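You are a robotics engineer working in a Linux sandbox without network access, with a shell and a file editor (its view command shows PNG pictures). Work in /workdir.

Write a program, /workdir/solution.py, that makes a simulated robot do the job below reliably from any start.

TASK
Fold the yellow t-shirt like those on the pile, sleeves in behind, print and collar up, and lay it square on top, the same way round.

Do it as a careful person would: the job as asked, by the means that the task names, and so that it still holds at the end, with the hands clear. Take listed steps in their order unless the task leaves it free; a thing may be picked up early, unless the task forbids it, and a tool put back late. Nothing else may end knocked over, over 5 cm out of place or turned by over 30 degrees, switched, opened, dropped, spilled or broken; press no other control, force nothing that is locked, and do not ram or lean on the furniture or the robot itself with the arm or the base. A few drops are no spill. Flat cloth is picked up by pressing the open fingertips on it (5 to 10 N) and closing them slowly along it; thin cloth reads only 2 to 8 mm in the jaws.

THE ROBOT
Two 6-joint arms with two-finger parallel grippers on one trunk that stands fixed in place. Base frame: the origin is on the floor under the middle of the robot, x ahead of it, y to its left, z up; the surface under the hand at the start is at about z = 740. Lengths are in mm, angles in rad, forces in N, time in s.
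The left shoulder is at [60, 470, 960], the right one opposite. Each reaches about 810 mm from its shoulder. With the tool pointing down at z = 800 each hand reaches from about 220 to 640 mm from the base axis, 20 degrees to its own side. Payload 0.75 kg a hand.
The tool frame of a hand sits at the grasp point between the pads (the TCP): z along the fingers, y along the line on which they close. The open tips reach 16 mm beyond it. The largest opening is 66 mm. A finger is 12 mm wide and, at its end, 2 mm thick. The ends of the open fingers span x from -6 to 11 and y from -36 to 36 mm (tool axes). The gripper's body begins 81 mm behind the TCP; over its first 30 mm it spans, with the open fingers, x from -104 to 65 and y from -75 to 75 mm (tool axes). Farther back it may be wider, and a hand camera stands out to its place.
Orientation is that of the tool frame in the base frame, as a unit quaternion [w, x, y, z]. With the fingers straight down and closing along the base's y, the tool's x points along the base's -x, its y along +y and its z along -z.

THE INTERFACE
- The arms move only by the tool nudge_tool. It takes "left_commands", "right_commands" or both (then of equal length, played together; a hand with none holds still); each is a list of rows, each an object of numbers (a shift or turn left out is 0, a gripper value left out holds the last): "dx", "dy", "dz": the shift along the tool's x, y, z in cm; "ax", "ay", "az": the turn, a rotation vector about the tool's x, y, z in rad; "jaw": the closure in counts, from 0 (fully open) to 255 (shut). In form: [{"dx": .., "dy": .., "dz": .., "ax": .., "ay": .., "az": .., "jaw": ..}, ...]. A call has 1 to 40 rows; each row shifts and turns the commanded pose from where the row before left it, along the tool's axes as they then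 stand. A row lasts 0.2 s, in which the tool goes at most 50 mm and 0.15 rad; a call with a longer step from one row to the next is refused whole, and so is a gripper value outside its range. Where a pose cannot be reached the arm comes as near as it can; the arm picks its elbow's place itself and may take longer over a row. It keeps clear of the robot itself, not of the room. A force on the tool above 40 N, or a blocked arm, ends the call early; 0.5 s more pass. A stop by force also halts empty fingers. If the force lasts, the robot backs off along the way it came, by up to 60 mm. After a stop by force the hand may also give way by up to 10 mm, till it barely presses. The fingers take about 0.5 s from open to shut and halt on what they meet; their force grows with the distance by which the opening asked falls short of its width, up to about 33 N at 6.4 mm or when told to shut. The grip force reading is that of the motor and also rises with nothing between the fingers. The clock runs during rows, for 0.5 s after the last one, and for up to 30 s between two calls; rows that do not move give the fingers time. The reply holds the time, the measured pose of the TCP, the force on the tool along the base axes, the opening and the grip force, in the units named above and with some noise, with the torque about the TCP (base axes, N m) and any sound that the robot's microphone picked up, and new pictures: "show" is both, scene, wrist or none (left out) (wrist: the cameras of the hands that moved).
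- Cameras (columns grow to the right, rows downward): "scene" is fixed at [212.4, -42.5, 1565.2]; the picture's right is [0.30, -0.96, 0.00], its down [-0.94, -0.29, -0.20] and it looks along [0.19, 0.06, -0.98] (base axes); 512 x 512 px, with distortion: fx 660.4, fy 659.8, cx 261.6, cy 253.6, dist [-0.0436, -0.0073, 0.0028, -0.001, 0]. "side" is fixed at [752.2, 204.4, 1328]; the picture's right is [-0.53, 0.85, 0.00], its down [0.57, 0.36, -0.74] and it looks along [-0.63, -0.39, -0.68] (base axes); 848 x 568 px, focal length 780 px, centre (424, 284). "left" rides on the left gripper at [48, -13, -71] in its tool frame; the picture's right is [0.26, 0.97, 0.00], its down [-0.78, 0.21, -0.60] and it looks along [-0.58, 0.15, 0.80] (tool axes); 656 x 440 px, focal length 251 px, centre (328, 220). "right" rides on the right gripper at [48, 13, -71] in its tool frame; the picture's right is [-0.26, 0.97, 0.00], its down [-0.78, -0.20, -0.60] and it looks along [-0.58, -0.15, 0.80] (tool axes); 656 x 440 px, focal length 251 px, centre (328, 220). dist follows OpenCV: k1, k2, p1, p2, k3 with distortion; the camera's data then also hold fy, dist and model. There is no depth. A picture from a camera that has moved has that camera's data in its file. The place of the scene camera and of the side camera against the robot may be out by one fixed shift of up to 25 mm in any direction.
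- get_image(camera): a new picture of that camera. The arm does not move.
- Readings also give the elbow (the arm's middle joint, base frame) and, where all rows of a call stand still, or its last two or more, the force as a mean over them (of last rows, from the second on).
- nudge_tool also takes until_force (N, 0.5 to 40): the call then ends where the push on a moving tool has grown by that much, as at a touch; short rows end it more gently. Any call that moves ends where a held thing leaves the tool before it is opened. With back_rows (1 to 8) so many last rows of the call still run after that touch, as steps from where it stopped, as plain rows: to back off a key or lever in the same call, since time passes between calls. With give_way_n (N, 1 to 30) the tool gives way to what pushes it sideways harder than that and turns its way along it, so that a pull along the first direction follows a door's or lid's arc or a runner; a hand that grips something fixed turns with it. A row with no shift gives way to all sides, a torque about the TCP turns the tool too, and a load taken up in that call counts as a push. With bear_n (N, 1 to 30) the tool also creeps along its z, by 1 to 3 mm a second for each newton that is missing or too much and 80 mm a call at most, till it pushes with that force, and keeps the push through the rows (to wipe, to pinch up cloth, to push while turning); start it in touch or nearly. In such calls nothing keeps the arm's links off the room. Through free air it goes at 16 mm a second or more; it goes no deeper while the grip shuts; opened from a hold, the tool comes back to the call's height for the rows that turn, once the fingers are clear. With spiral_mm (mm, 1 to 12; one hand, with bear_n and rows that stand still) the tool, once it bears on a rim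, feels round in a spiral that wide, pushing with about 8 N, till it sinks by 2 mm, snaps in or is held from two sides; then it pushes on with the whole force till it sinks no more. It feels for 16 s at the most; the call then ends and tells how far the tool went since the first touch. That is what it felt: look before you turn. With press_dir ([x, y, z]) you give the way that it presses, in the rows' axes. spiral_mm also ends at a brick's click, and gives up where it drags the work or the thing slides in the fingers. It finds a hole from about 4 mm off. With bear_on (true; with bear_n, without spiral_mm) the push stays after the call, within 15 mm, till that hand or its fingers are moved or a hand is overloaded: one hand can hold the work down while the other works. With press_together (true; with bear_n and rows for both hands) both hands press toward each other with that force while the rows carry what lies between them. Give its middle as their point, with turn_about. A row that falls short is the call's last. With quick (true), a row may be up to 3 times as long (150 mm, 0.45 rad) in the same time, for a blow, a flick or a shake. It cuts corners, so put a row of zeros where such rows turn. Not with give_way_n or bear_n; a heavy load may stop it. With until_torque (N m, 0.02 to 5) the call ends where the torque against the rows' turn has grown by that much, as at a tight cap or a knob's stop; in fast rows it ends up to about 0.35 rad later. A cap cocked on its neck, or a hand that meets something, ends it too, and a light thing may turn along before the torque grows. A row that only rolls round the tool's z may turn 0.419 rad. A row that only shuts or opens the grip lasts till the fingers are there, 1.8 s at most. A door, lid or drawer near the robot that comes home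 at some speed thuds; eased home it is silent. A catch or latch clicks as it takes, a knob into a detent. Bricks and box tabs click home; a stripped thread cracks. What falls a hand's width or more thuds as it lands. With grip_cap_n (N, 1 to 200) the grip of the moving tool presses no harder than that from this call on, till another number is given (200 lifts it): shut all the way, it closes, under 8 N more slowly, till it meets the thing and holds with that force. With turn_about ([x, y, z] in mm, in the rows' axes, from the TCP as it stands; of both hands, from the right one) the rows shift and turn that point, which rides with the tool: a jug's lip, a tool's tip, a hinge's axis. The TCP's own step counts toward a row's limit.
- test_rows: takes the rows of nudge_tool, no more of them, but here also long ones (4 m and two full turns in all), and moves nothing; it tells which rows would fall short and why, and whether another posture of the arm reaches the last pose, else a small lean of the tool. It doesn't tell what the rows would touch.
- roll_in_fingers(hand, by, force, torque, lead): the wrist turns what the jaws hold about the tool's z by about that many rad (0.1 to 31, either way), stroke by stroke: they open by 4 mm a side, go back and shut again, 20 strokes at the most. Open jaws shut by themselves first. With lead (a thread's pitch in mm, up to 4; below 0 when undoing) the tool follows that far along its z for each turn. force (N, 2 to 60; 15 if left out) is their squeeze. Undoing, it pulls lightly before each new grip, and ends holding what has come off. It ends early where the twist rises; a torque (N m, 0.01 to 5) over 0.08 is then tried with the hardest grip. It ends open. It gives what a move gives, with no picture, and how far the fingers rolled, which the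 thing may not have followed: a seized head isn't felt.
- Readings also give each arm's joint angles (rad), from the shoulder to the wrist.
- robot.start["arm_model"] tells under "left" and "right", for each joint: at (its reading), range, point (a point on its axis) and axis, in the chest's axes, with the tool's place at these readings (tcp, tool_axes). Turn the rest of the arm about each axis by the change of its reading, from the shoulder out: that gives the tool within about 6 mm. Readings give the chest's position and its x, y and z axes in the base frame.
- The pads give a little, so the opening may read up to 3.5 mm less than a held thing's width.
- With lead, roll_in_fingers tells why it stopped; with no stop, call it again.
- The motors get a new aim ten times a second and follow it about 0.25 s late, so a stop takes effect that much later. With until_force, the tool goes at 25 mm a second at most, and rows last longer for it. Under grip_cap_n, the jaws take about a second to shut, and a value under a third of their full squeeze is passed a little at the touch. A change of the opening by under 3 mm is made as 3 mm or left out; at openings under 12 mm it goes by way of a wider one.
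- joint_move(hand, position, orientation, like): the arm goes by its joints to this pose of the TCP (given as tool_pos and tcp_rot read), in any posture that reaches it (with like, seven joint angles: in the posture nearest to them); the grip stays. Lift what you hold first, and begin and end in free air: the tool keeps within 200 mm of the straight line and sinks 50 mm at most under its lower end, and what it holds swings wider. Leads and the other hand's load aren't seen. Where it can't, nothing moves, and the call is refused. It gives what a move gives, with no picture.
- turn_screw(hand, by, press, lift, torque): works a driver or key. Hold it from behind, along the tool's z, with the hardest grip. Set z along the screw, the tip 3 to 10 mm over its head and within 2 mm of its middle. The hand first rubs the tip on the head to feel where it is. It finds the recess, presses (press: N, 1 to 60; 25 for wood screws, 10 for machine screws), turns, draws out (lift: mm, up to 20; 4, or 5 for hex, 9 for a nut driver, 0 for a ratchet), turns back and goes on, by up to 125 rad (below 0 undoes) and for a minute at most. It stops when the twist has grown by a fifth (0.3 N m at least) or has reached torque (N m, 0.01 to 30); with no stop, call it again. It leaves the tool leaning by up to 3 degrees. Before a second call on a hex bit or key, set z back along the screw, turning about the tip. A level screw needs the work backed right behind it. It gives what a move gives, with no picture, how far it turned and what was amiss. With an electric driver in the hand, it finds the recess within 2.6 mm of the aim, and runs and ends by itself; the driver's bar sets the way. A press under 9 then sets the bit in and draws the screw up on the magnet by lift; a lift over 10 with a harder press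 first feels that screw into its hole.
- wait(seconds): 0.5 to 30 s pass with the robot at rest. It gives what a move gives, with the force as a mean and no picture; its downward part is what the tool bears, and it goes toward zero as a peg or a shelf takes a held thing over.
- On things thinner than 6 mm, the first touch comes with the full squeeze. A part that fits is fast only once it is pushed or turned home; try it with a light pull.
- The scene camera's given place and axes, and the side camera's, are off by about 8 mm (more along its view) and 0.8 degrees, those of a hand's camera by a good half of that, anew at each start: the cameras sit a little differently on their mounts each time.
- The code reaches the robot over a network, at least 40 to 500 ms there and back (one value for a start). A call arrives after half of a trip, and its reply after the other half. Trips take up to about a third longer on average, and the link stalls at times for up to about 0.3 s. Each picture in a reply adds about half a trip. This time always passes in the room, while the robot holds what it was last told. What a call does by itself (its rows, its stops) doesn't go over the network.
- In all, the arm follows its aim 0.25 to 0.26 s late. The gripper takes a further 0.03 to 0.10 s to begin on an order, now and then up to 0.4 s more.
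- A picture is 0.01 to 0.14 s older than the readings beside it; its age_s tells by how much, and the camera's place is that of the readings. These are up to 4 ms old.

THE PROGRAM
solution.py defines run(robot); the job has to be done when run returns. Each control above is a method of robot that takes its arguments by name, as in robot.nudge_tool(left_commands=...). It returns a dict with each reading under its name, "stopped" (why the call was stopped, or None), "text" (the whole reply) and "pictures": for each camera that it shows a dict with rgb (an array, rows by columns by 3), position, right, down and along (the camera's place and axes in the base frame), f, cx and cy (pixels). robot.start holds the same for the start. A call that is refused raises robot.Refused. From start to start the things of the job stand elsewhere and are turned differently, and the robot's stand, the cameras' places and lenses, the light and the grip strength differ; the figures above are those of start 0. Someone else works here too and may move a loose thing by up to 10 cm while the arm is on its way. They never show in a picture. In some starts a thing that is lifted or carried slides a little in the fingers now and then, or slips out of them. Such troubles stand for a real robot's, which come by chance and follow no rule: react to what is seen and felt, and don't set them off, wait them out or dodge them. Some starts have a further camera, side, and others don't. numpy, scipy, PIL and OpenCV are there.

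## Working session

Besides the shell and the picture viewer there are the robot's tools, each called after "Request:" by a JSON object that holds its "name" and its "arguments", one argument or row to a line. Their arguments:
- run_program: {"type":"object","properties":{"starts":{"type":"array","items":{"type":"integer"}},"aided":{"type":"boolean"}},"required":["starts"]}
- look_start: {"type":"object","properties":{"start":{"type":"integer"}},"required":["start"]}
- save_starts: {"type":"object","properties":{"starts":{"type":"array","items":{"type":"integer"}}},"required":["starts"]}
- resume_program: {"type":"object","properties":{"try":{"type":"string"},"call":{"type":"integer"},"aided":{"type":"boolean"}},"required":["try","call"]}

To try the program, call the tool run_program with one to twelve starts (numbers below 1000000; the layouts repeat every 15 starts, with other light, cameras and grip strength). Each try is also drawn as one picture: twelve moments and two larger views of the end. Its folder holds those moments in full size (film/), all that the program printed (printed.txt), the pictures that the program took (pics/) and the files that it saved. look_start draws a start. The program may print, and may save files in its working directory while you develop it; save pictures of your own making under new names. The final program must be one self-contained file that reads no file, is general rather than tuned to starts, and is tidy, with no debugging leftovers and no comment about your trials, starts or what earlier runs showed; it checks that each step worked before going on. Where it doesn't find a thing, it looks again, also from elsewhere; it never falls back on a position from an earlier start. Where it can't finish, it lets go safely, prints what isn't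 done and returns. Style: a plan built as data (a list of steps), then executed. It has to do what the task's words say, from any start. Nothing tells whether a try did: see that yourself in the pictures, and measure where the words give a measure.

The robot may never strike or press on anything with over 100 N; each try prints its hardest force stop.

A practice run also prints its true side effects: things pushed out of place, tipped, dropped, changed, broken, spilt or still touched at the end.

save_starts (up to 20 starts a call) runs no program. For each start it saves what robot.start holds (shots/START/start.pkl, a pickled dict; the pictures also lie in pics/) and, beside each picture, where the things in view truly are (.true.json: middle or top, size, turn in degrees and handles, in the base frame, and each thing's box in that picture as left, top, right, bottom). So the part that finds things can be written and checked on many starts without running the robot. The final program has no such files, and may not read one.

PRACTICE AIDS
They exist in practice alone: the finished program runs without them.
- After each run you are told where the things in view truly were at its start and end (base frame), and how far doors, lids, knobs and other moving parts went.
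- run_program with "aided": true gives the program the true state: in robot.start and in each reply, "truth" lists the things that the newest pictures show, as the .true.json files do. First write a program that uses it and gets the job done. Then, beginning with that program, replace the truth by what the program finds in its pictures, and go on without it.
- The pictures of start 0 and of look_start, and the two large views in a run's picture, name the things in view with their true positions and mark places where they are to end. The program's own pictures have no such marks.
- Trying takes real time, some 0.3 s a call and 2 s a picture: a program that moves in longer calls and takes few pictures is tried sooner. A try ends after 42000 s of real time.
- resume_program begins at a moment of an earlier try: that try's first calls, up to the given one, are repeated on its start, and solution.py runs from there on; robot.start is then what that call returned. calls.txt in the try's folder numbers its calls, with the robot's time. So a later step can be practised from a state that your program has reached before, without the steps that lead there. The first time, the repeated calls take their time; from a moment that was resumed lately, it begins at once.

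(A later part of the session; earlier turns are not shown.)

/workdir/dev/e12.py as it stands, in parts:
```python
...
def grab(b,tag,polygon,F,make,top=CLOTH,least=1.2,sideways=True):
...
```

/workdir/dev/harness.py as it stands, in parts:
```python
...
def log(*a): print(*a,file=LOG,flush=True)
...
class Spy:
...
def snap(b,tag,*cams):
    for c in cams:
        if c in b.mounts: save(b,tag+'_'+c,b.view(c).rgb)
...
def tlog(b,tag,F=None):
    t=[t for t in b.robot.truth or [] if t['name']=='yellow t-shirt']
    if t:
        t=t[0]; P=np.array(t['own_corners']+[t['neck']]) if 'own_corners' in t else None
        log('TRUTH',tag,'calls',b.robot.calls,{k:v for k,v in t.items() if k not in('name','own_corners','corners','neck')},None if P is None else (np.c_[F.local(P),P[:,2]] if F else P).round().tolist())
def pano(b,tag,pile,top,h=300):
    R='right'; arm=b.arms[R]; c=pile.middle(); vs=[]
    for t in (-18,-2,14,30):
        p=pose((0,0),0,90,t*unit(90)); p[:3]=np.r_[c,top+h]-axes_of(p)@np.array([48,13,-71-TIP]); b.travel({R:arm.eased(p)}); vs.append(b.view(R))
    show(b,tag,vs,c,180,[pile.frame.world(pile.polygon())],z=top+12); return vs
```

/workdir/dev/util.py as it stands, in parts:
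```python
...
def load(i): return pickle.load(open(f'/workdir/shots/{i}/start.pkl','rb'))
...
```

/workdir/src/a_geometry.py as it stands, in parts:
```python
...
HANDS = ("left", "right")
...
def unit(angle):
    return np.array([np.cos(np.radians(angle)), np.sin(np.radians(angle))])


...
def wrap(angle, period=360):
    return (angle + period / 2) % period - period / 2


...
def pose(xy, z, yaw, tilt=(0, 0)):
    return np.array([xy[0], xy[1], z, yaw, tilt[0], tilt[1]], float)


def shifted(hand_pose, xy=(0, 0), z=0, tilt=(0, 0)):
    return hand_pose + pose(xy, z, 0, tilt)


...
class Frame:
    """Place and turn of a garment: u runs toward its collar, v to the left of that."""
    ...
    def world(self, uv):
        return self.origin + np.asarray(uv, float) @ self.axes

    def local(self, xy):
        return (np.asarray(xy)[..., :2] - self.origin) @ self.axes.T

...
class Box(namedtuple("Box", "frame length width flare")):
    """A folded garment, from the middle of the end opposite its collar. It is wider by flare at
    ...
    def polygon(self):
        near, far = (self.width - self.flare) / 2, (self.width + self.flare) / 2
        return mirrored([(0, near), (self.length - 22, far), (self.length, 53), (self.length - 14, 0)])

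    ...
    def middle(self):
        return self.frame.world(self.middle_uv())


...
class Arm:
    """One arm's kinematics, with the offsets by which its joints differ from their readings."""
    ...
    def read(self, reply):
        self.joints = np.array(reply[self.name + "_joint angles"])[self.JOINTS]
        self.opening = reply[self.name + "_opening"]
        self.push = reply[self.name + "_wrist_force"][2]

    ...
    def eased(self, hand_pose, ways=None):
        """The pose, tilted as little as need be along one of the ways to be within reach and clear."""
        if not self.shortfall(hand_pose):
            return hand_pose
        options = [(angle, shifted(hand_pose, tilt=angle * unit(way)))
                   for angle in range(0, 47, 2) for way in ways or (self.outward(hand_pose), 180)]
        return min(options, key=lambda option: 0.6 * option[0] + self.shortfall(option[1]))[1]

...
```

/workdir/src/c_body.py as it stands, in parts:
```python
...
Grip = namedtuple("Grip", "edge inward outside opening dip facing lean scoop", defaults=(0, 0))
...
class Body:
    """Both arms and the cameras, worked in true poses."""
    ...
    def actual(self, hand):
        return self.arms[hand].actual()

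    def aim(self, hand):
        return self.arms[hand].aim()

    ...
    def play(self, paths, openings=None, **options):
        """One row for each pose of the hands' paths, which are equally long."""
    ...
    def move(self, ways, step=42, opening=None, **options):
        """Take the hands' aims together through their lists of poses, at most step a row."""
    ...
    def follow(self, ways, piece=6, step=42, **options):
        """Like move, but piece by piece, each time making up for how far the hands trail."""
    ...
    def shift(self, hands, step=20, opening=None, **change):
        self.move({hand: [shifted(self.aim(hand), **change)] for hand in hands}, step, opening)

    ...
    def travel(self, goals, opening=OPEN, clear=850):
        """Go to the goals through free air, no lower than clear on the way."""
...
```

View /workdir/tmp/m.png

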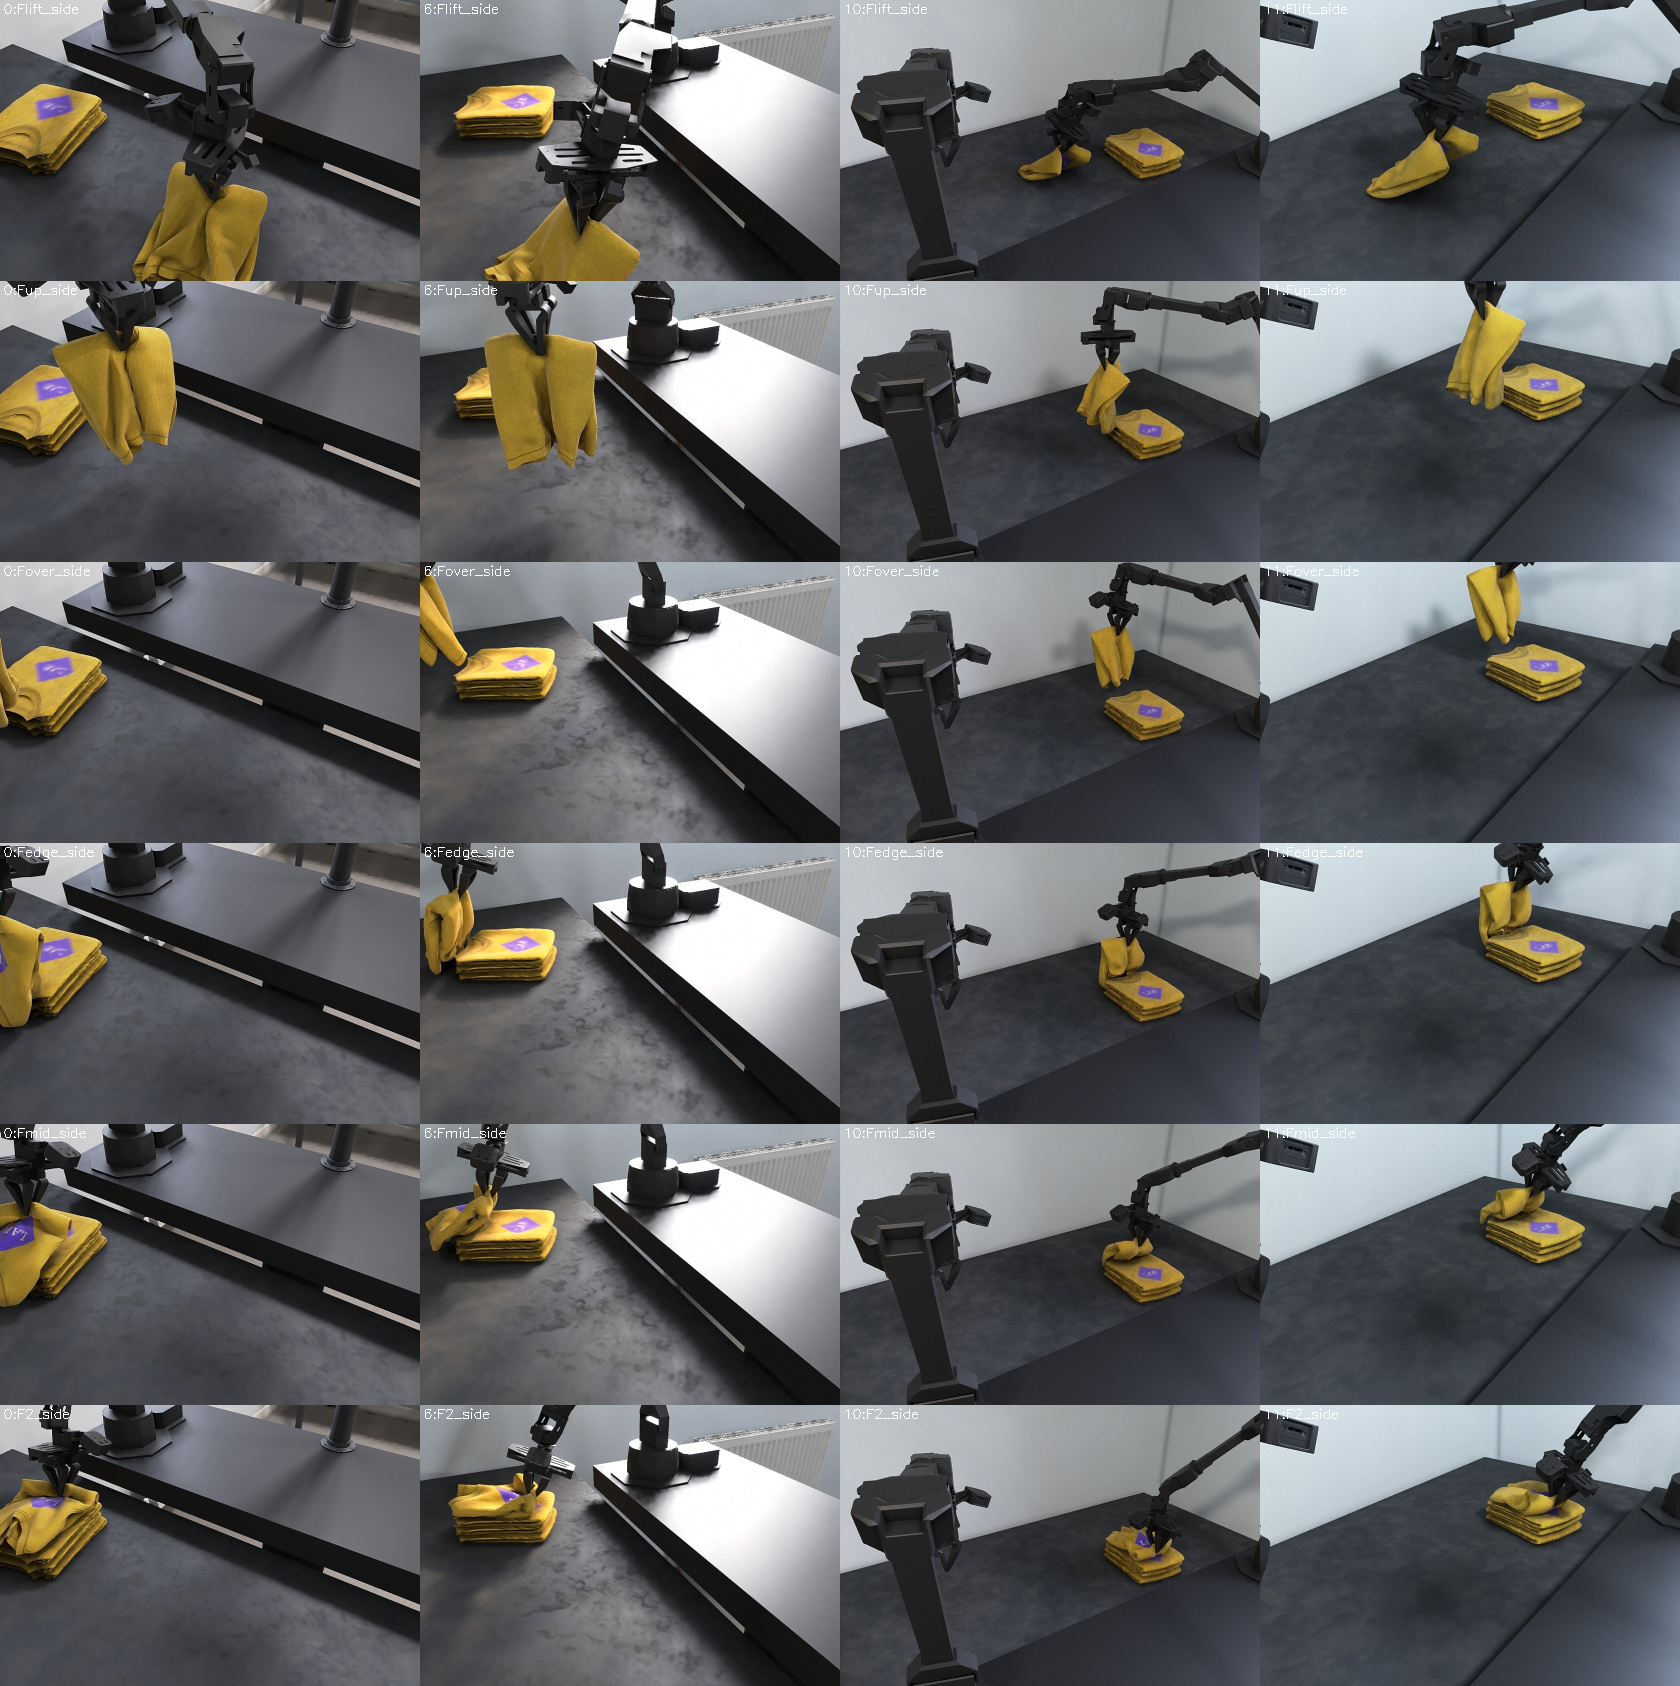

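```bash
cd /workdir; grep -nE "^#" runs/014_start4/log.txt | cut -c1-150 | sed -n '1~4p' | head -50; grep -n "TRUTH" runs/014_start4/log.txt | cut -c1-60; sed -n 215,275p runs/014_start4/calls.txt | cut -c1-160; cat dev/dumped.py dev/fake.py
```

```text
7:#62 t=95 w=9129 press>settle>move r [268.1  18.6 761.5   4.8   1.3   1.7] e[3.4 4.6 5. ] Fz1.7 o10.1 | l [597.3 254.1 760.4 -57.8   8.9  -3.5] e[ 0.
11:#66 t=101 w=9179 slide>follow>move r [329.7  61.9 745.2   4.8   5.7  10. ] e[1.1 2.5 7. ] Fz5.7 o9.8 | l [664.6 309.4 748.4 -57.8  17.2  -5.2] e[ -
15:#70 t=109 w=9307 slide>follow>move r [558.1 -66.1 747.4  87.8  20.3  16.5] e[-1.5  9.7  7. ] Fz7.6 o9.8 | l [353.4 303.7 743.   25.6   1.4  -1.3] e
23:#88 t=134 w=9389 press>settle>move l [262.4 204.7 762.9 -56.   -5.4  16.9] e[ 3.3 -7.1  6.4] Fz2.8 o27.7 | r [352.6 -84.2 760.8  90.9   5.7   0.8] 
27:#92 t=141 w=9444 side_fold>grab>pinch l [260.5 212.6 743.3 -55.6  -5.5  17.8] e[ 5.2 -7.3  7. ] Fz8.9 o2.0 | r [353.2 -87.7 742.4  90.2   5.4   0.2
31:#98 t=149 w=9562 side_fold>follow>move l [ 521.8  215.7  752.3 -120.3  -10.1    7.2] e[-1.3 -6.3 -1.7] Fz-1.0 o2.0 | r [492.8 -82.9 756.5  90.4 -10
37:#118 t=174 w=9681 press>settle>move r [435.9 -66.1 760.2  55.8   0.1   0.1] e[2.  4.7 0.7] Fz1.6 o9.5 | l [437.3 281.2 760.4 -29.6   0.   -0.1] e[ 
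41:#122 t=180 w=9745 slide>follow>move r [365.5 -54.7 744.4  54.7   0.5   1.2] e[17.3  1.6  7. ] Fz7.1 o9.5 | l [366.9 303.3 744.8 -29.1   2.   -1.4] 
49:#140 t=203 w=9836 press>settle>move l [ 569.4  242.9  764.5 -122.1   -3.9    2.1] e[ 1.7 -7.1  8. ] Fz1.6 o28.0 | r [489.  -50.1 761.   91.3  -5.  
53:#144 t=214 w=9983 side_fold>grab>pinch l [ 569.7  251.   744.  -121.1   -3.9    2.5] e[ 3.9 -6.2  7. ] Fz9.1 o2.2 | r [491.1 -50.6 745.   90.8  -5.
57:#150 t=222 w=116 side_fold>follow>move l [302.  243.8 768.9 -55.7   7.6  15.9] e[ 6.6 -4.6  1.4] Fz1.9 o2.2 | r [360.  -52.1 760.8  90.4  30.5   1.
63:#170 t=248 w=208 press>settle>move r [389.4 -34.8 760.5 100.4  -0.1  -0.4] e[ 2.5  4.  -0.6] Fz1.8 o10.1 | l [266.4 289.2 760.5  14.1  -4.2   0. ] 
67:#174 t=253 w=278 slide>follow>move r [385.9 -39.7 744.2  96.3   1.2   1.2] e[ 5.1 10.   7. ] Fz6.2 o10.1 | l [279.6 288.9 744.5  10.2  -2.8  -0.4] 
71:#178 t=261 w=422 slide>follow>move r [318.7 -44.5 744.7  10.1   0.5   0.1] e[ 5.4 -0.1  7. ] Fz6.1 o10.1 | l [644.5  86.3 755.9 -75.   33.2 -21.7] 
79:#196 t=284 w=501 press>settle>move l [283.8  68.5 756.5 -90.4   8.1 -24. ] e[-2.5  1.9  7.4] Fz1.6 o31.9 | r [285.8 -67.9 758.6  89.7   8.2  23.9] 
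83:#200 t=290 w=582 pinch>press>hold l [286.1  67.5 747.6 -90.    8.2 -24.4] e[ 0.1 -0.4  7. ] Fz9.8 o32.2 | r [284.3 -66.1 747.2  89.7   8.1  23.9] e
87:#206 t=307 w=870 half_fold>follow>move l [303.9  61.9 917.4 -89.2   1.7 -24.9] e[-0.7  0.2 -3. ] Fz-0.5 o3.1 | r [303.8 -57.  916.9  89.    2.1  24
91:#212 t=316 w=1067 <module>>half_fold>let_go l [544.5  79.2 768.8 -89.4   1.  -25.3] e[-1.8 -4.6 -1.5] Fz1.2 o19.9 | r [545.  -37.3 770.8  89.6   4.
98:#232 t=344 w=1219 press>settle>move r [388.9  14.2 763.7 -90.3   9.8   0.1] e[ 1.3  5.8 -2.6] Fz0.6 o65.8
102:#236 t=352 w=1369 stack>grab>pinch r [405.7  16.9 746.8 -90.5  10.7   0.6] e[1.5 8.6 7. ] Fz8.8 o7.6
107:#243 t=361 w=1661 stack>follow>move r [ 420.6 -153.1 1011.8  -25.7   -0.5   -0.5] e[  1.1   3.9 -11.2] Fz2.1 o7.3
121:#253 t=373 w=2023 stack>follow>move r [ 387.9 -298.1  879.8   91.7   -0.4    0.1] e[ 2.6  2.4 -5.7] Fz-0.7 o7.0
125:#259 t=379 w=2204 stack>follow>move r [ 286.  -301.3  812.2   91.7    1.9    1.1] e[13.   5.9  2. ] Fz7.0 o7.3
130:#276 t=402 w=2401 spread>settle>move r [ 417.5 -296.8  824.9    2.2   -0.4    0.3] e[1.8 7.5 0.6] Fz2.2 o23.8
134:#281 t=410 w=2584 spread>shift>move r [ 410.9 -301.7  853.2    2.8   -1.5   -0.7] e[-4.6  2.8 -6.5] Fz-3.1 o66.1
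138:#286 t=418 w=2684 <module>>spread>hold r [ 362.8 -298.6  815.2    2.6    0.     0.1] e[3.  8.3 7. ] Fz3.9 o24.1
3:TRUTH cal calls 31 {'centre': [470.0, 106.0, 742.0], 'top_
6:TRUTH start calls 60 {'centre': [470.0, 106.0, 742.0], 'to
20:TRUTH turned calls 84 {'centre': [501.0, 120.0, 742.0], '
35:TRUTH foldA calls 115 {'centre': [523.0, 117.0, 745.0], '
46:TRUTH slid calls 136 {'centre': [352.0, 155.0, 744.0], 't
61:TRUTH foldB calls 167 {'centre': [336.0, 151.0, 747.0], '
75:TRUTH back calls 191 {'centre': [501.0, 16.0, 747.0], 'to
94:TRUTH half calls 226 {'centre': [461.0, 12.0, 752.0], 'to
128:TRUTH end calls 272 {'centre': [330.0, -302.0, 816.0], '
141:TRUTH end2 calls 297 {'centre': [330.0, -310.0, 815.0], 
215 318.6 s nudge_tool
216 321.4 s nudge_tool
217 321.7 s get_image
218 322.1 s get_image
219 322.5 s get_image
220 323.0 s get_image
221 325.1 s nudge_tool
222 325.4 s get_image
223 325.9 s get_image
224 328.0 s nudge_tool
225 328.3 s get_image
226 328.7 s get_image
227 331.7 s nudge_tool
228 339.1 s nudge_tool
229 339.4 s get_image
230 341.2 s nudge_tool
231 342.9 s nudge_tool
232 344.5 s nudge_tool
233 345.8 s nudge_tool
234 347.2 s nudge_tool
235 348.6 s nudge_tool
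236 351.7 s nudge_tool
237 352.0 s get_image
238 354.0 s nudge_tool
239 355.6 s nudge_tool
240 355.9 s get_image
241 356.4 s get_image
242 359.3 s nudge_tool
243 361.3 s nudge_tool
244 361.6 s get_image
245 362.0 s get_image
246 366.4 s nudge_tool
247 366.8 s get_image
248 367.3 s get_image
249 369.4 s nudge_tool
250 370.4 s nudge_tool
251 370.7 s get_image
252 371.1 s get_image
253 372.7 s nudge_tool
254 373.7 s nudge_tool
255 373.9 s get_image
256 374.4 s get_image
257 375.6 s nudge_tool
258 377.6 s nudge_tool
259 378.7 s nudge_tool
260 379.0 s get_image
261 379.5 s get_image
262 381.3 s nudge_tool
263 381.6 s get_image
264 383.4 s nudge_tool
265 386.0 s nudge_tool
266 386.3 s get_image
267 388.4 s nudge_tool
268 388.7 s get_image
269 390.9 s nudge_tool
270 391.1 s get_image
271 393.3 s nudge_tool
272 393.6 s get_image
273 394.1 s get_image
274 399.1 s nudge_tool
275 400.8 s nudge_tool
import pickle,numpy as np,cv2
exec(open('/workdir/src/a_geometry.py').read()+open('/workdir/src/b_vision.py').read())
_s=open('/workdir/dev/harness.py').read(); exec(_s[_s.index('def mosaic'):_s.index('def show')]); np.set_printoptions(precision=1,suppress=True,linewidth=200)
def undump(path):
    d=pickle.load(open(path,'rb')); arms={}
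    for h,a in d['arms'].items(): arms[h]=Arm.__new__(Arm); arms[h].__dict__.update(a)
    vs=[]
    for x in d['views']:
        v=View.__new__(View); v.__dict__.update(x); v.rgb=cv2.imdecode(x['rgb'],1); v.hidden=cv2.imdecode(x['hidden'],0); v.arm=arms.get(v.name); v.yellow,v.purple=cloth_masks(v.rgb); vs.append(v)
    d['views'],d['arms']=vs,arms; return d
"""Kinematic dry run: a fake robot that follows its commands and draws a flat shirt."""
import sys,os,pickle,numpy as np,cv2,copy
sys.path.insert(0,'/workdir/dev'); from util import load,truth
from scipy.spatial.transform import Rotation as Rot
os.makedirs('/workdir/tmp/fake',exist_ok=True); os.chdir('/workdir/tmp/fake')
S={}; exec(compile(open('/workdir/solution.py').read(),'solution.py','exec'),S); S['PRESSED']=0
class Refused(Exception): pass
class Fake:
    Refused=Refused
    def __init__(s,i):
        s.start=load(i); s.start['truth']=s.T=truth(i); s.arms={h:S['Arm'](h,s.start) for h in('left','right')}; s.t=0; s.op={'left':66,'right':66}; s.warn=set()
        t=s.T[0]; c=np.array(t['own_corners'])[:,:2]; s.F=S['Frame']((c[0]+c[1])/2,S['heading'](c[1]-c[0])-90)
        T2=__import__('json').load(open(f'/workdir/shots/{i}/pics/000_right.true.json'))['things']; p=max([t for t in s.T+T2 if t['name'].startswith('folded')],key=lambda t:t['centre'][2]); s.P=S['Frame'](p['centre'],p['yaw']+90)
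        s.cam={}
        for h,a in s.arms.items():
            p,R=a.forward(a.joints)[:2]; c=s.start['pictures'][h]; s.cam[h]=(R.T@(c['position']-p),R.T@np.array([c['right'],c['down'],c['along']]).T)
    def reply(s):
        r=dict(stopped=None,time_s=s.t,text='',pictures={},truth=s.T)
        for h,a in s.arms.items(): r.update({h+'_joint angles':np.insert(a.joints,2,0),h+'_opening':max(s.op[h],3),h+'_wrist_force':[0,0,9],h+'_grip_force':0})
        return r
    def wait(s,seconds): return s.reply()
    def nudge_tool(s,left_commands=None,right_commands=None,**kw):
        C={h:c for h,c in(('left',left_commands),('right',right_commands)) if c}; n=len(next(iter(C.values()))); assert all(len(c)==n for c in C.values()) and n<=40
        before={h:a.actual() for h,a in s.arms.items()}
        for k in range(n):
            for h,c in C.items():
                r=c[k]; a=s.arms[h]; p,R=a.forward(a.joints)[:2]; d=np.array([r['dx'],r['dy'],r['dz']])*10; w=np.array([r['ax'],r['ay'],r['az']])
                if np.linalg.norm(d)>50 or np.linalg.norm(w)>.15: raise Refused(f'long row {d} {w}')
                p=p+R@d; R=R@Rot.from_rotvec(w).as_matrix(); f=R[:,2]; tilt=np.degrees(np.arccos(np.clip(-f[2],-1,1)))*S['unit'](S['heading'](f)); yaw=S['heading'](S['turn']([-tilt[1],tilt[0],0])@-R[:,0]); tip=p+16*f
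                P=S['pose'](tip,tip[2],yaw,tilt); a.joints=a.joints_for(P,a.joints); rng=np.array(s.start['arm_model'][h]['range'])[a.JOINTS]
                if a.shortfall(P)>6: s.warn.add((h,'short',int(a.shortfall(P)),tuple(P.round(-1))))
                if ((a.joints<rng[:,0]+.05)|(a.joints>rng[:,1]-.05)).any(): s.warn.add((h,'joint',tuple(a.joints.round(1)),tuple(P.round(-1))))
                if 'jaw' in r: s.op[h]=66*(1-r['jaw']/255)
            bl,br=[a.balls()[6:] for a in s.arms.values()]; g=min(np.linalg.norm(p-q)-r1-r2 for p,r1 in bl for q,r2 in br)
            if g<-72: s.warn.add(('near',int(g),tuple(s.arms['left'].actual()[:3].round(-1)),tuple(s.arms['right'].actual()[:3].round(-1))))
        if kw.get('bear_n') and len(C)==2:
            A=np.array([before[h][:2] for h in C]); B=np.array([s.arms[h].actual()[:2] for h in C]); dy=S['wrap'](S['heading'](B[1]-B[0])-S['heading'](A[1]-A[0])); s.F=S['Frame'].placing(s.F.local(A.mean(0)),B.mean(0),s.F.yaw+dy)
        s.t+=n*.2+.5; return s.reply()
    def get_image(s,camera):
        c=dict(s.start['pictures'][camera])
        if camera in s.arms:
            a=s.arms[camera]; p,R=a.forward(a.joints)[:2]; c['position']=p+R@s.cam[camera][0]; c['right'],c['down'],c['along']=(R@s.cam[camera][1]).T
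        c['rgb']=np.full(c['rgb'].shape,60,np.uint8); v=S['View'](camera,c,{},np.zeros(6)); H,W=c['rgb'].shape[:2]; ray=v.rays(np.stack(np.meshgrid(np.arange(0,W,2.),np.arange(0,H,2.)),-1).reshape(-1,2)); im=np.full((len(ray),3),60,np.uint8)
        im[S['signed_distance'](s.F.local(v.ground(ray,742.5)),S['SHIRT'])*SG>0]=(200,160,55); uv=s.P.local(v.ground(ray,800)); im[(abs(uv)<(114,94)).all(1)]=(200,160,55); im[abs(uv-(-25,0)).sum(1)<50]=(130,80,210)
        c['rgb']=cv2.resize(im.reshape(H//2,W//2,3),(W,H)); r=s.reply(); r['pictures']={camera:c}; return r
SG=np.sign(S['signed_distance'](np.array([[200,0.]]),S['SHIRT']))[0]
for i in map(int,sys.argv[1:]):
    r=Fake(i); S['run'](r); print(i,'time',round(r.t),'warnings',len(r.warn))
    for w in sorted(r.warn,key=str)[:int(os.environ.get('NW',8))]: print('   ',str(w).replace('np.float64',''))
```

```bash
cd /workdir; cat > dev/mkres.py <<'EOF'
"""mkres.py run tag experiment.py 'python dict of settings' -> solution.py that goes on from that dump (any start of the run)"""
import sys,glob,pickle,base64,zlib,numpy as np
run,tag,exp=sys.argv[1:4]; st={}
for d in glob.glob(f'/workdir/runs/{run}_start*'):
    try: x=pickle.load(open(f'{d}/{tag}.pkl','rb')); p=pickle.load(open(f'{d}/pile.pkl','rb'))
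    except FileNotFoundError: continue
    del x['views']; x['pile']=p['box']; x['top']=p['top']; st[int(d.split('start')[-1])]=x
print({k:st[k]['calls'] for k in sorted(st)})
src=''.join(open('/workdir/'+f).read() for f in ['src/a_geometry.py','src/b_vision.py','src/c_body.py','dev/harness.py']+exp.split(','))
src+=f'''
import base64,zlib
STATES=pickle.loads(zlib.decompress(base64.b64decode({base64.b64encode(zlib.compress(pickle.dumps(st)))!r})))
def restore(robot):
    q=np.r_[[np.array(robot.start[h+'_joint angles'])[Arm.JOINTS] for h in HANDS]]
    k=min(STATES,key=lambda k:np.abs(q-[STATES[k]['arms'][h]['joints'] for h in HANDS]).sum()); x=STATES[k]
    b=Body.__new__(Body); b.robot=Spy(robot); b.robot.calls=x['calls']; b.mounts=x['mounts']; b.arms={{}}
    for h,a in x['arms'].items(): b.arms[h]=Arm.__new__(Arm); b.arms[h].__dict__.update(a)
    box=lambda t:Box(Frame(*t[:2]),*t[2:])
    return k,b,(box(x['box']) if 'box' in x else Frame(*x['frame'])),box(x['pile']),x['top']
SET={sys.argv[4] if len(sys.argv)>4 else {}}
'''
open('/workdir/solution.py','w').write(src)
EOF
sed -n '/^def arc/,/^def stack/p' dev/e12.py | sed '$d' > dev/common.py
cat > dev/e13.py <<'EOF'
def stack(b,P,pile,top,v):
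    R='right'; arm=b.arms[R]; b.travel({'left':pose((330,380),1000,-90)})
    grab(b,'F',P.polygon(),P.frame,lambda F:{R:Grip(F.world((0,0)),F.yaw,v['fout'],66,v['fdip'],-90,0,v['scoop'])},749,sideways=False)
    a=b.actual(R); bite=P.frame.local(a)[0]; log('bite',bite,arm.opening); L=P.length-bite; Z=top+L+25-a[2]; F=Frame(a[:2],P.frame.yaw)
    def along(p): return arm.eased(p,(p[3]+90,p[3]-90))
    W=[(0,0,10,0,10),(3,0,30,0,8),(10,-3,60,3,5),(18,-10,100,10,0),(22,-25,140,22,0),(22,-55,180,35,0),(20,-100,225,48,0),(15,-170,Z,65,0)]
    path=[along(pose(F.world((s,t)),a[2]+z,a[3]+y,k*unit(F.yaw+y))) for s,t,z,y,k in W]
    b.follow({R:path[:-4]},piece=12,step=18); b.follow({R:path[-4:]},piece=12,step=20)
    snap(b,'Fup','side'); yaw=a[3]+180+wrap(pile.frame.yaw-P.frame.yaw); way=unit(pile.frame.yaw)
    s1=(pile.length-P.length)/2+bite
    def at(s,h,t=0): return along(pose(pile.frame.world((s,0)),top+h,yaw,t*way))
    d,o=v['d'],v['o']; pts=[(s1+L+d,L+25),(s1+L+d,L+5)]+list(np.linspace((s1+L+d-6,L-18),(s1+10-o,16),13))+[(s1+5-o,13),(s1-o,11)]; cut=7
    path=[at(*p) for p in pts]; mid=pose((430,min(path[0][1],-260)),path[0][2],(b.aim(R)[3]+yaw)/2)
    b.move({R:[mid,path[0],path[0]]},step=18)
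    b.follow({R:path[1:cut]},step=25); b.follow({R:path[cut:cut+4]},step=25); b.follow({R:path[cut+4:]+path[-1:]},step=25)
    snap(b,'F2','side',R); tlog(b,'F2',pile.frame)
    if o: b.follow({R:[at(s1-o*.7,9),at(s1-o*.35,9),at(s1,9),at(s1,9)]},step=25); snap(b,'Fback','side',R); tlog(b,'Fback',pile.frame)
    g=arm.opening; ops=[g+9,g+18,g+28,g+38,g+48,66,66]
    b.play({R:[shifted(b.aim(R),-way*(x-g)/2*v['stay'],k*v['rise']/6) for k,x in enumerate(ops)]},ops); snap(b,'F3','side',R); tlog(b,'F3',pile.frame)
    b.shift([R],z=55,step=13)
def low(b,tag,pile,top):
    R='right'; arm=b.arms[R]; c=pile.middle()
    for k,(d,yaw) in enumerate([((30,215),-90),((190,60),-160)]):
        b.travel({R:arm.eased(pose(c+d,top+30,yaw,15*unit(yaw)))},clear=900); snap(b,f'{tag}L{k}',R)
def run(robot):
    k,b,P,pile,top=restore(robot); v=dict(fout=6,fdip=10,scoop=22,d=25,o=25,stay=1,rise=0); v.update(SET.get('all',{})); v.update(SET.get(k,{})); log(k,v)
    stack(b,P,pile,top+4,v)
    pano(b,'end',pile,top); tlog(b,'end',pile.frame); low(b,'end',pile,top)
EOF
python3 dev/mkres.py 014 half dev/common.py,dev/e13.py
```

```text
{0: 235, 1: 233, 2: 229, 3: 225, 4: 226, 5: 232, 6: 233, 8: 233, 9: 230, 10: 231, 11: 232, 14: 228}
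```

Request:
{"name": "resume_program", "arguments": {
  "try": "014_start4",
  "call": 226,
  "aided": true
}}

```text
start 4: the program crashed; ended at 407 s after 46 calls; force stops 0; side effects: none; picture: runs/015_start4/film.png
truly, at the start (base frame, mm): yellow t-shirt middle [470.0, 106.0, 742.0], its own corners (two of the hem, then the upper outer ends) [[233.0, -53.0, 742.0], [244.0, 280.0, 742.0], [593.0, 354.0, 743.0], [576.0, -150.0, 743.0]], the middle of its top edge [673.0, 99.0, 742.0], 100% lying open; folded yellow t-shirt middle [351.0, -304.0, 792.0], turned -88.0 degrees; folded yellow t-shirt middle [364.0, -303.0, 771.0], turned -87.0 degrees; folded yellow t-shirt middle [357.0, -300.0, 750.0], turned -89.0 degrees
truly, at the end (base frame, mm): yellow t-shirt middle [335.0, -304.0, 818.0], its own corners (two of the hem, then the upper outer ends) [[433.0, -275.0, 815.0], [426.0, -336.0, 813.0], [355.0, -256.0, 818.0], [352.0, -349.0, 812.0]], the middle of its top edge [448.0, -302.0, 812.0], 26% lying open; folded yellow t-shirt middle [351.0, -304.0, 792.0], turned -88.0 degrees; folded yellow t-shirt middle [364.0, -303.0, 771.0], turned -87.0 degrees; folded yellow t-shirt middle [357.0, -300.0, 750.0], turned -89.0 degrees
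Traceback (most recent call last):
  File "solution.py", line 840, in run
    pano(b,'end',pile,top); tlog(b,'end',pile.frame); low(b,'end',pile,top)
                                                      ~~~^^^^^^^^^^^^^^^^^^
  File "solution.py", line 836, in low
    b.travel({R:arm.eased(pose(c+d,top+30,yaw,15*unit(yaw)))},clear=900); snap(b,f'{tag}L{k}',R)
    ~~~~~~~~^^^^^^^^^^^^^^^^^^^^^^^^^^^^^^^^^^^^^^^^^^^^^^^^^^^^^^^^^^^^
  File "solution.py", line 614, in travel
    raise Trouble(f"the {astray[0]} hand does not get to its place")
<run_path>.Trouble: the right hand does not get to its place
```

```bash
ls /workdir/runs | tail -3
```

```text
014_start8
014_start9
015_start4
```

```bash
cd /workdir; ls runs | tail -3; ls runs/015_start4; cut -c1-260 runs/015_start4/log.txt; cat > dev/row.py <<'EOF'
"""row.py ncols width file... -> tmp/m.png"""
import sys,glob,cv2,numpy as np
n,w=int(sys.argv[1]),int(sys.argv[2]); ims=[]
for pat in sys.argv[3:]:
    pat,*crop=pat.split(':')
    for f in sorted(glob.glob('/workdir/runs/'+pat)):
        im=cv2.imread(f)
        if crop: c=list(map(float,crop)); H,W=im.shape[:2]; im=im[int(c[1]*H):int(c[3]*H),int(c[0]*W):int(c[2]*W)]
        im=cv2.resize(im,(w,int(w*im.shape[0]/im.shape[1])),interpolation=cv2.INTER_AREA); cv2.putText(im,f.split('runs/')[1][:-4],(3,13),0,.45,(255,255,255),1); ims.append(im)
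while len(ims)%n: ims.append(ims[0][:1]*0)
rows=[]
for k in range(0,len(ims),n):
    h=max(i.shape[0] for i in ims[k:k+n]); rows.append(np.hstack([np.pad(i,((0,h-i.shape[0]),(0,0),(0,0))) for i in ims[k:k+n]]))
cv2.imwrite('/workdir/tmp/m.png',np.vstack(rows))
EOF
python3 dev/row.py 3 500 '015_start4/s*right.jpg' '015_start4/s*end.jpg' '014_start4/s*end.jpg'
```

```text
014_start8
014_start9
015_start4
calls.txt
film
film.png
log.txt
pics
printed.txt
s01_Fh_right.jpg
s02_F1_right.jpg
s03_Fup_side.jpg
s04_F2_side.jpg
s05_F2_right.jpg
s06_Fback_side.jpg
s07_Fback_right.jpg
s08_F3_side.jpg
s09_F3_right.jpg
s10_end.jpg
s11_endL0_right.jpg
solution.py
4 {'fout': 6, 'fdip': 10, 'scoop': 22, 'd': 25, 'o': 25, 'stay': 1, 'rise': 0}
F right local [0.4 0. ] 0.6 1.0
#230 t=341 w=5004 press>settle>move r [394.2  19.1 767.1 -90.   10.6   0.4] e[2.7 6.1 4.1] Fz1.8 o65.8
#231 t=342 w=5013 press>settle>move r [390.7  10.7 757.4 -89.8   9.7  -0.5] e[ 2.   4.  -1.6] Fz1.8 o65.8
#232 t=344 w=5022 press>settle>move r [391.2  13.8 760.7 -90.   10.   -0.1] e[ 1.6  4.8 -3.9] Fz0.5 o65.8
#233 t=346 w=5030 press>settle>move r [391.1  13.5 764.7 -90.1  10.    0. ] e[ 1.1  5.3 -2.1] Fz0.5 o65.8
#234 t=347 w=5034 press>shift>move r [391.4  14.5 756.8 -90.1  10.1   0.3] e[1.5 6.4 1. ] Fz2.7 o65.8
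#235 t=348 w=5047 pinch>press>hold r [391.1  13.6 747.1 -90.   10.    0. ] e[-1.6  5.4  7. ] Fz1.4 o65.8
#236 t=350 w=5064 pinch>press>hold r [392.6  13.9 746.6 -90.1  10.1   0.1] e[-0.1  5.7  7. ] Fz11.4 o66.1
#237 t=353 w=5102 stack>grab>pinch r [413.9  18.4 746.5 -89.7  10.6   0.5] e[-0.9 10.3  7. ] Fz7.9 o7.8
bite 49.77138049797763 7.8
#239 t=355 w=5132 stack>follow>move r [424.2   7.7 783.3 -87.2  14.4  -0.2] e[ -0.6   2.5 -16.2] Fz-3.5 o7.6
#240 t=357 w=5162 stack>follow>move r [430.4   5.5 840.8 -79.7  13.1   0.5] e[ -2.   -0.3 -21.9] Fz-3.6 o7.6
#241 t=359 w=5214 stack>follow>move r [439.2 -76.2 980.2 -42.1   2.5   2.4] e[  3.3   5.  -13.2] Fz2.2 o7.3
#242 t=361 w=5237 stack>follow>move r [ 427.8 -151.2 1003.   -25.1   -0.3   -0.3] e[ 2.4  5.4 -9.2] Fz2.3 o7.3
#244 t=366 w=5359 <module>>stack>move r [ 488.9 -290.8  995.9   92.4   -0.1    0.3] e[-1.7  2.3 -3. ] Fz-4.0 o7.0
#245 t=368 w=5427 stack>follow>move r [ 437.1 -295.3  917.8   92.4   -0.4    0.1] e[ 3.1  2.8 -5.9] Fz-1.0 o7.0
#246 t=369 w=5472 stack>follow>move r [ 414.  -296.4  908.5   92.4   -0.4    0.2] e[ 2.1  2.9 -6.4] Fz-0.2 o7.0
#247 t=370 w=5523 stack>follow>move r [ 364.3 -299.   876.5   92.6   -0.2    0.3] e[ 3.5  2.8 -3.7] Fz-1.4 o7.0
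#248 t=371 w=5560 stack>follow>move r [ 345.2 -299.4  861.9   92.8   -0.1    0.4] e[ 3.3  3.  -3.8] Fz-2.2 o7.0
#249 t=373 w=5627 stack>follow>move r [ 272.9 -300.7  814.4   92.4    1.4    0.8] e[10.4  5.5  0.6] Fz4.4 o7.3
#250 t=374 w=5644 stack>follow>move r [ 269.6 -300.5  813.4   92.3    2.2    1.3] e[14.2  8.3  4. ] Fz7.6 o7.6
TRUTH F2 calls 252 {'centre': [326.0, -300.0, 819.0], 'top_z': 862.0, 'lies_open': 0.22} [[180.0, 16.0, 823.0], [171.0, -33.0, 817.0], [102.0, 42.0, 818.0], [94.0, -45.0, 812.0], [193.0, -10.0, 825.0]]
#253 t=377 w=5686 stack>follow>move r [ 275.3 -300.6  808.8   93.5    0.9    1. ] e[-1.3  9.8  4.8] Fz24.2 o7.0
#254 t=378 w=5708 stack>follow>move r [ 286.  -299.9  809.    93.6    0.4    0.9] e[-6.  12.   5.8] Fz28.7 o7.0
TRUTH Fback calls 256 {'centre': [333.0, -301.0, 819.0], 'top_z': 860.0, 'lies_open': 0.22} [[187.0, 20.0, 819.0], [177.0, -39.0, 816.0], [107.0, 42.0, 818.0], [100.0, -48.0, 812.0], [198.0, -6.0, 812.0]]
#257 t=381 w=5774 _run_code><module>>stack r [ 274.  -301.8  807.6   93.     2.3    1.6] e[11.4 11.4  4.5] Fz11.7 o66.1
TRUTH F3 calls 259 {'centre': [340.0, -301.0, 819.0], 'top_z': 870.0, 'lies_open': 0.23} [[192.0, 21.0, 814.0], [182.0, -40.0, 813.0], [114.0, 43.0, 818.0], [107.0, -50.0, 812.0], [205.0, -7.0, 811.0]]
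#260 t=384 w=5815 stack>shift>move r [ 261.1 -312.   851.7   92.8   -0.    -0.2] e[-1.5  1.2 -6.5] Fz-3.8 o66.1
TRUTH end calls 268 {'centre': [335.0, -304.0, 818.0], 'top_z': 846.0, 'lies_open': 0.26} [[192.0, 21.0, 815.0], [182.0, -40.0, 813.0], [114.0, 43.0, 818.0], [107.0, -50.0, 812.0], [205.0, -7.0, 812.0]]
```

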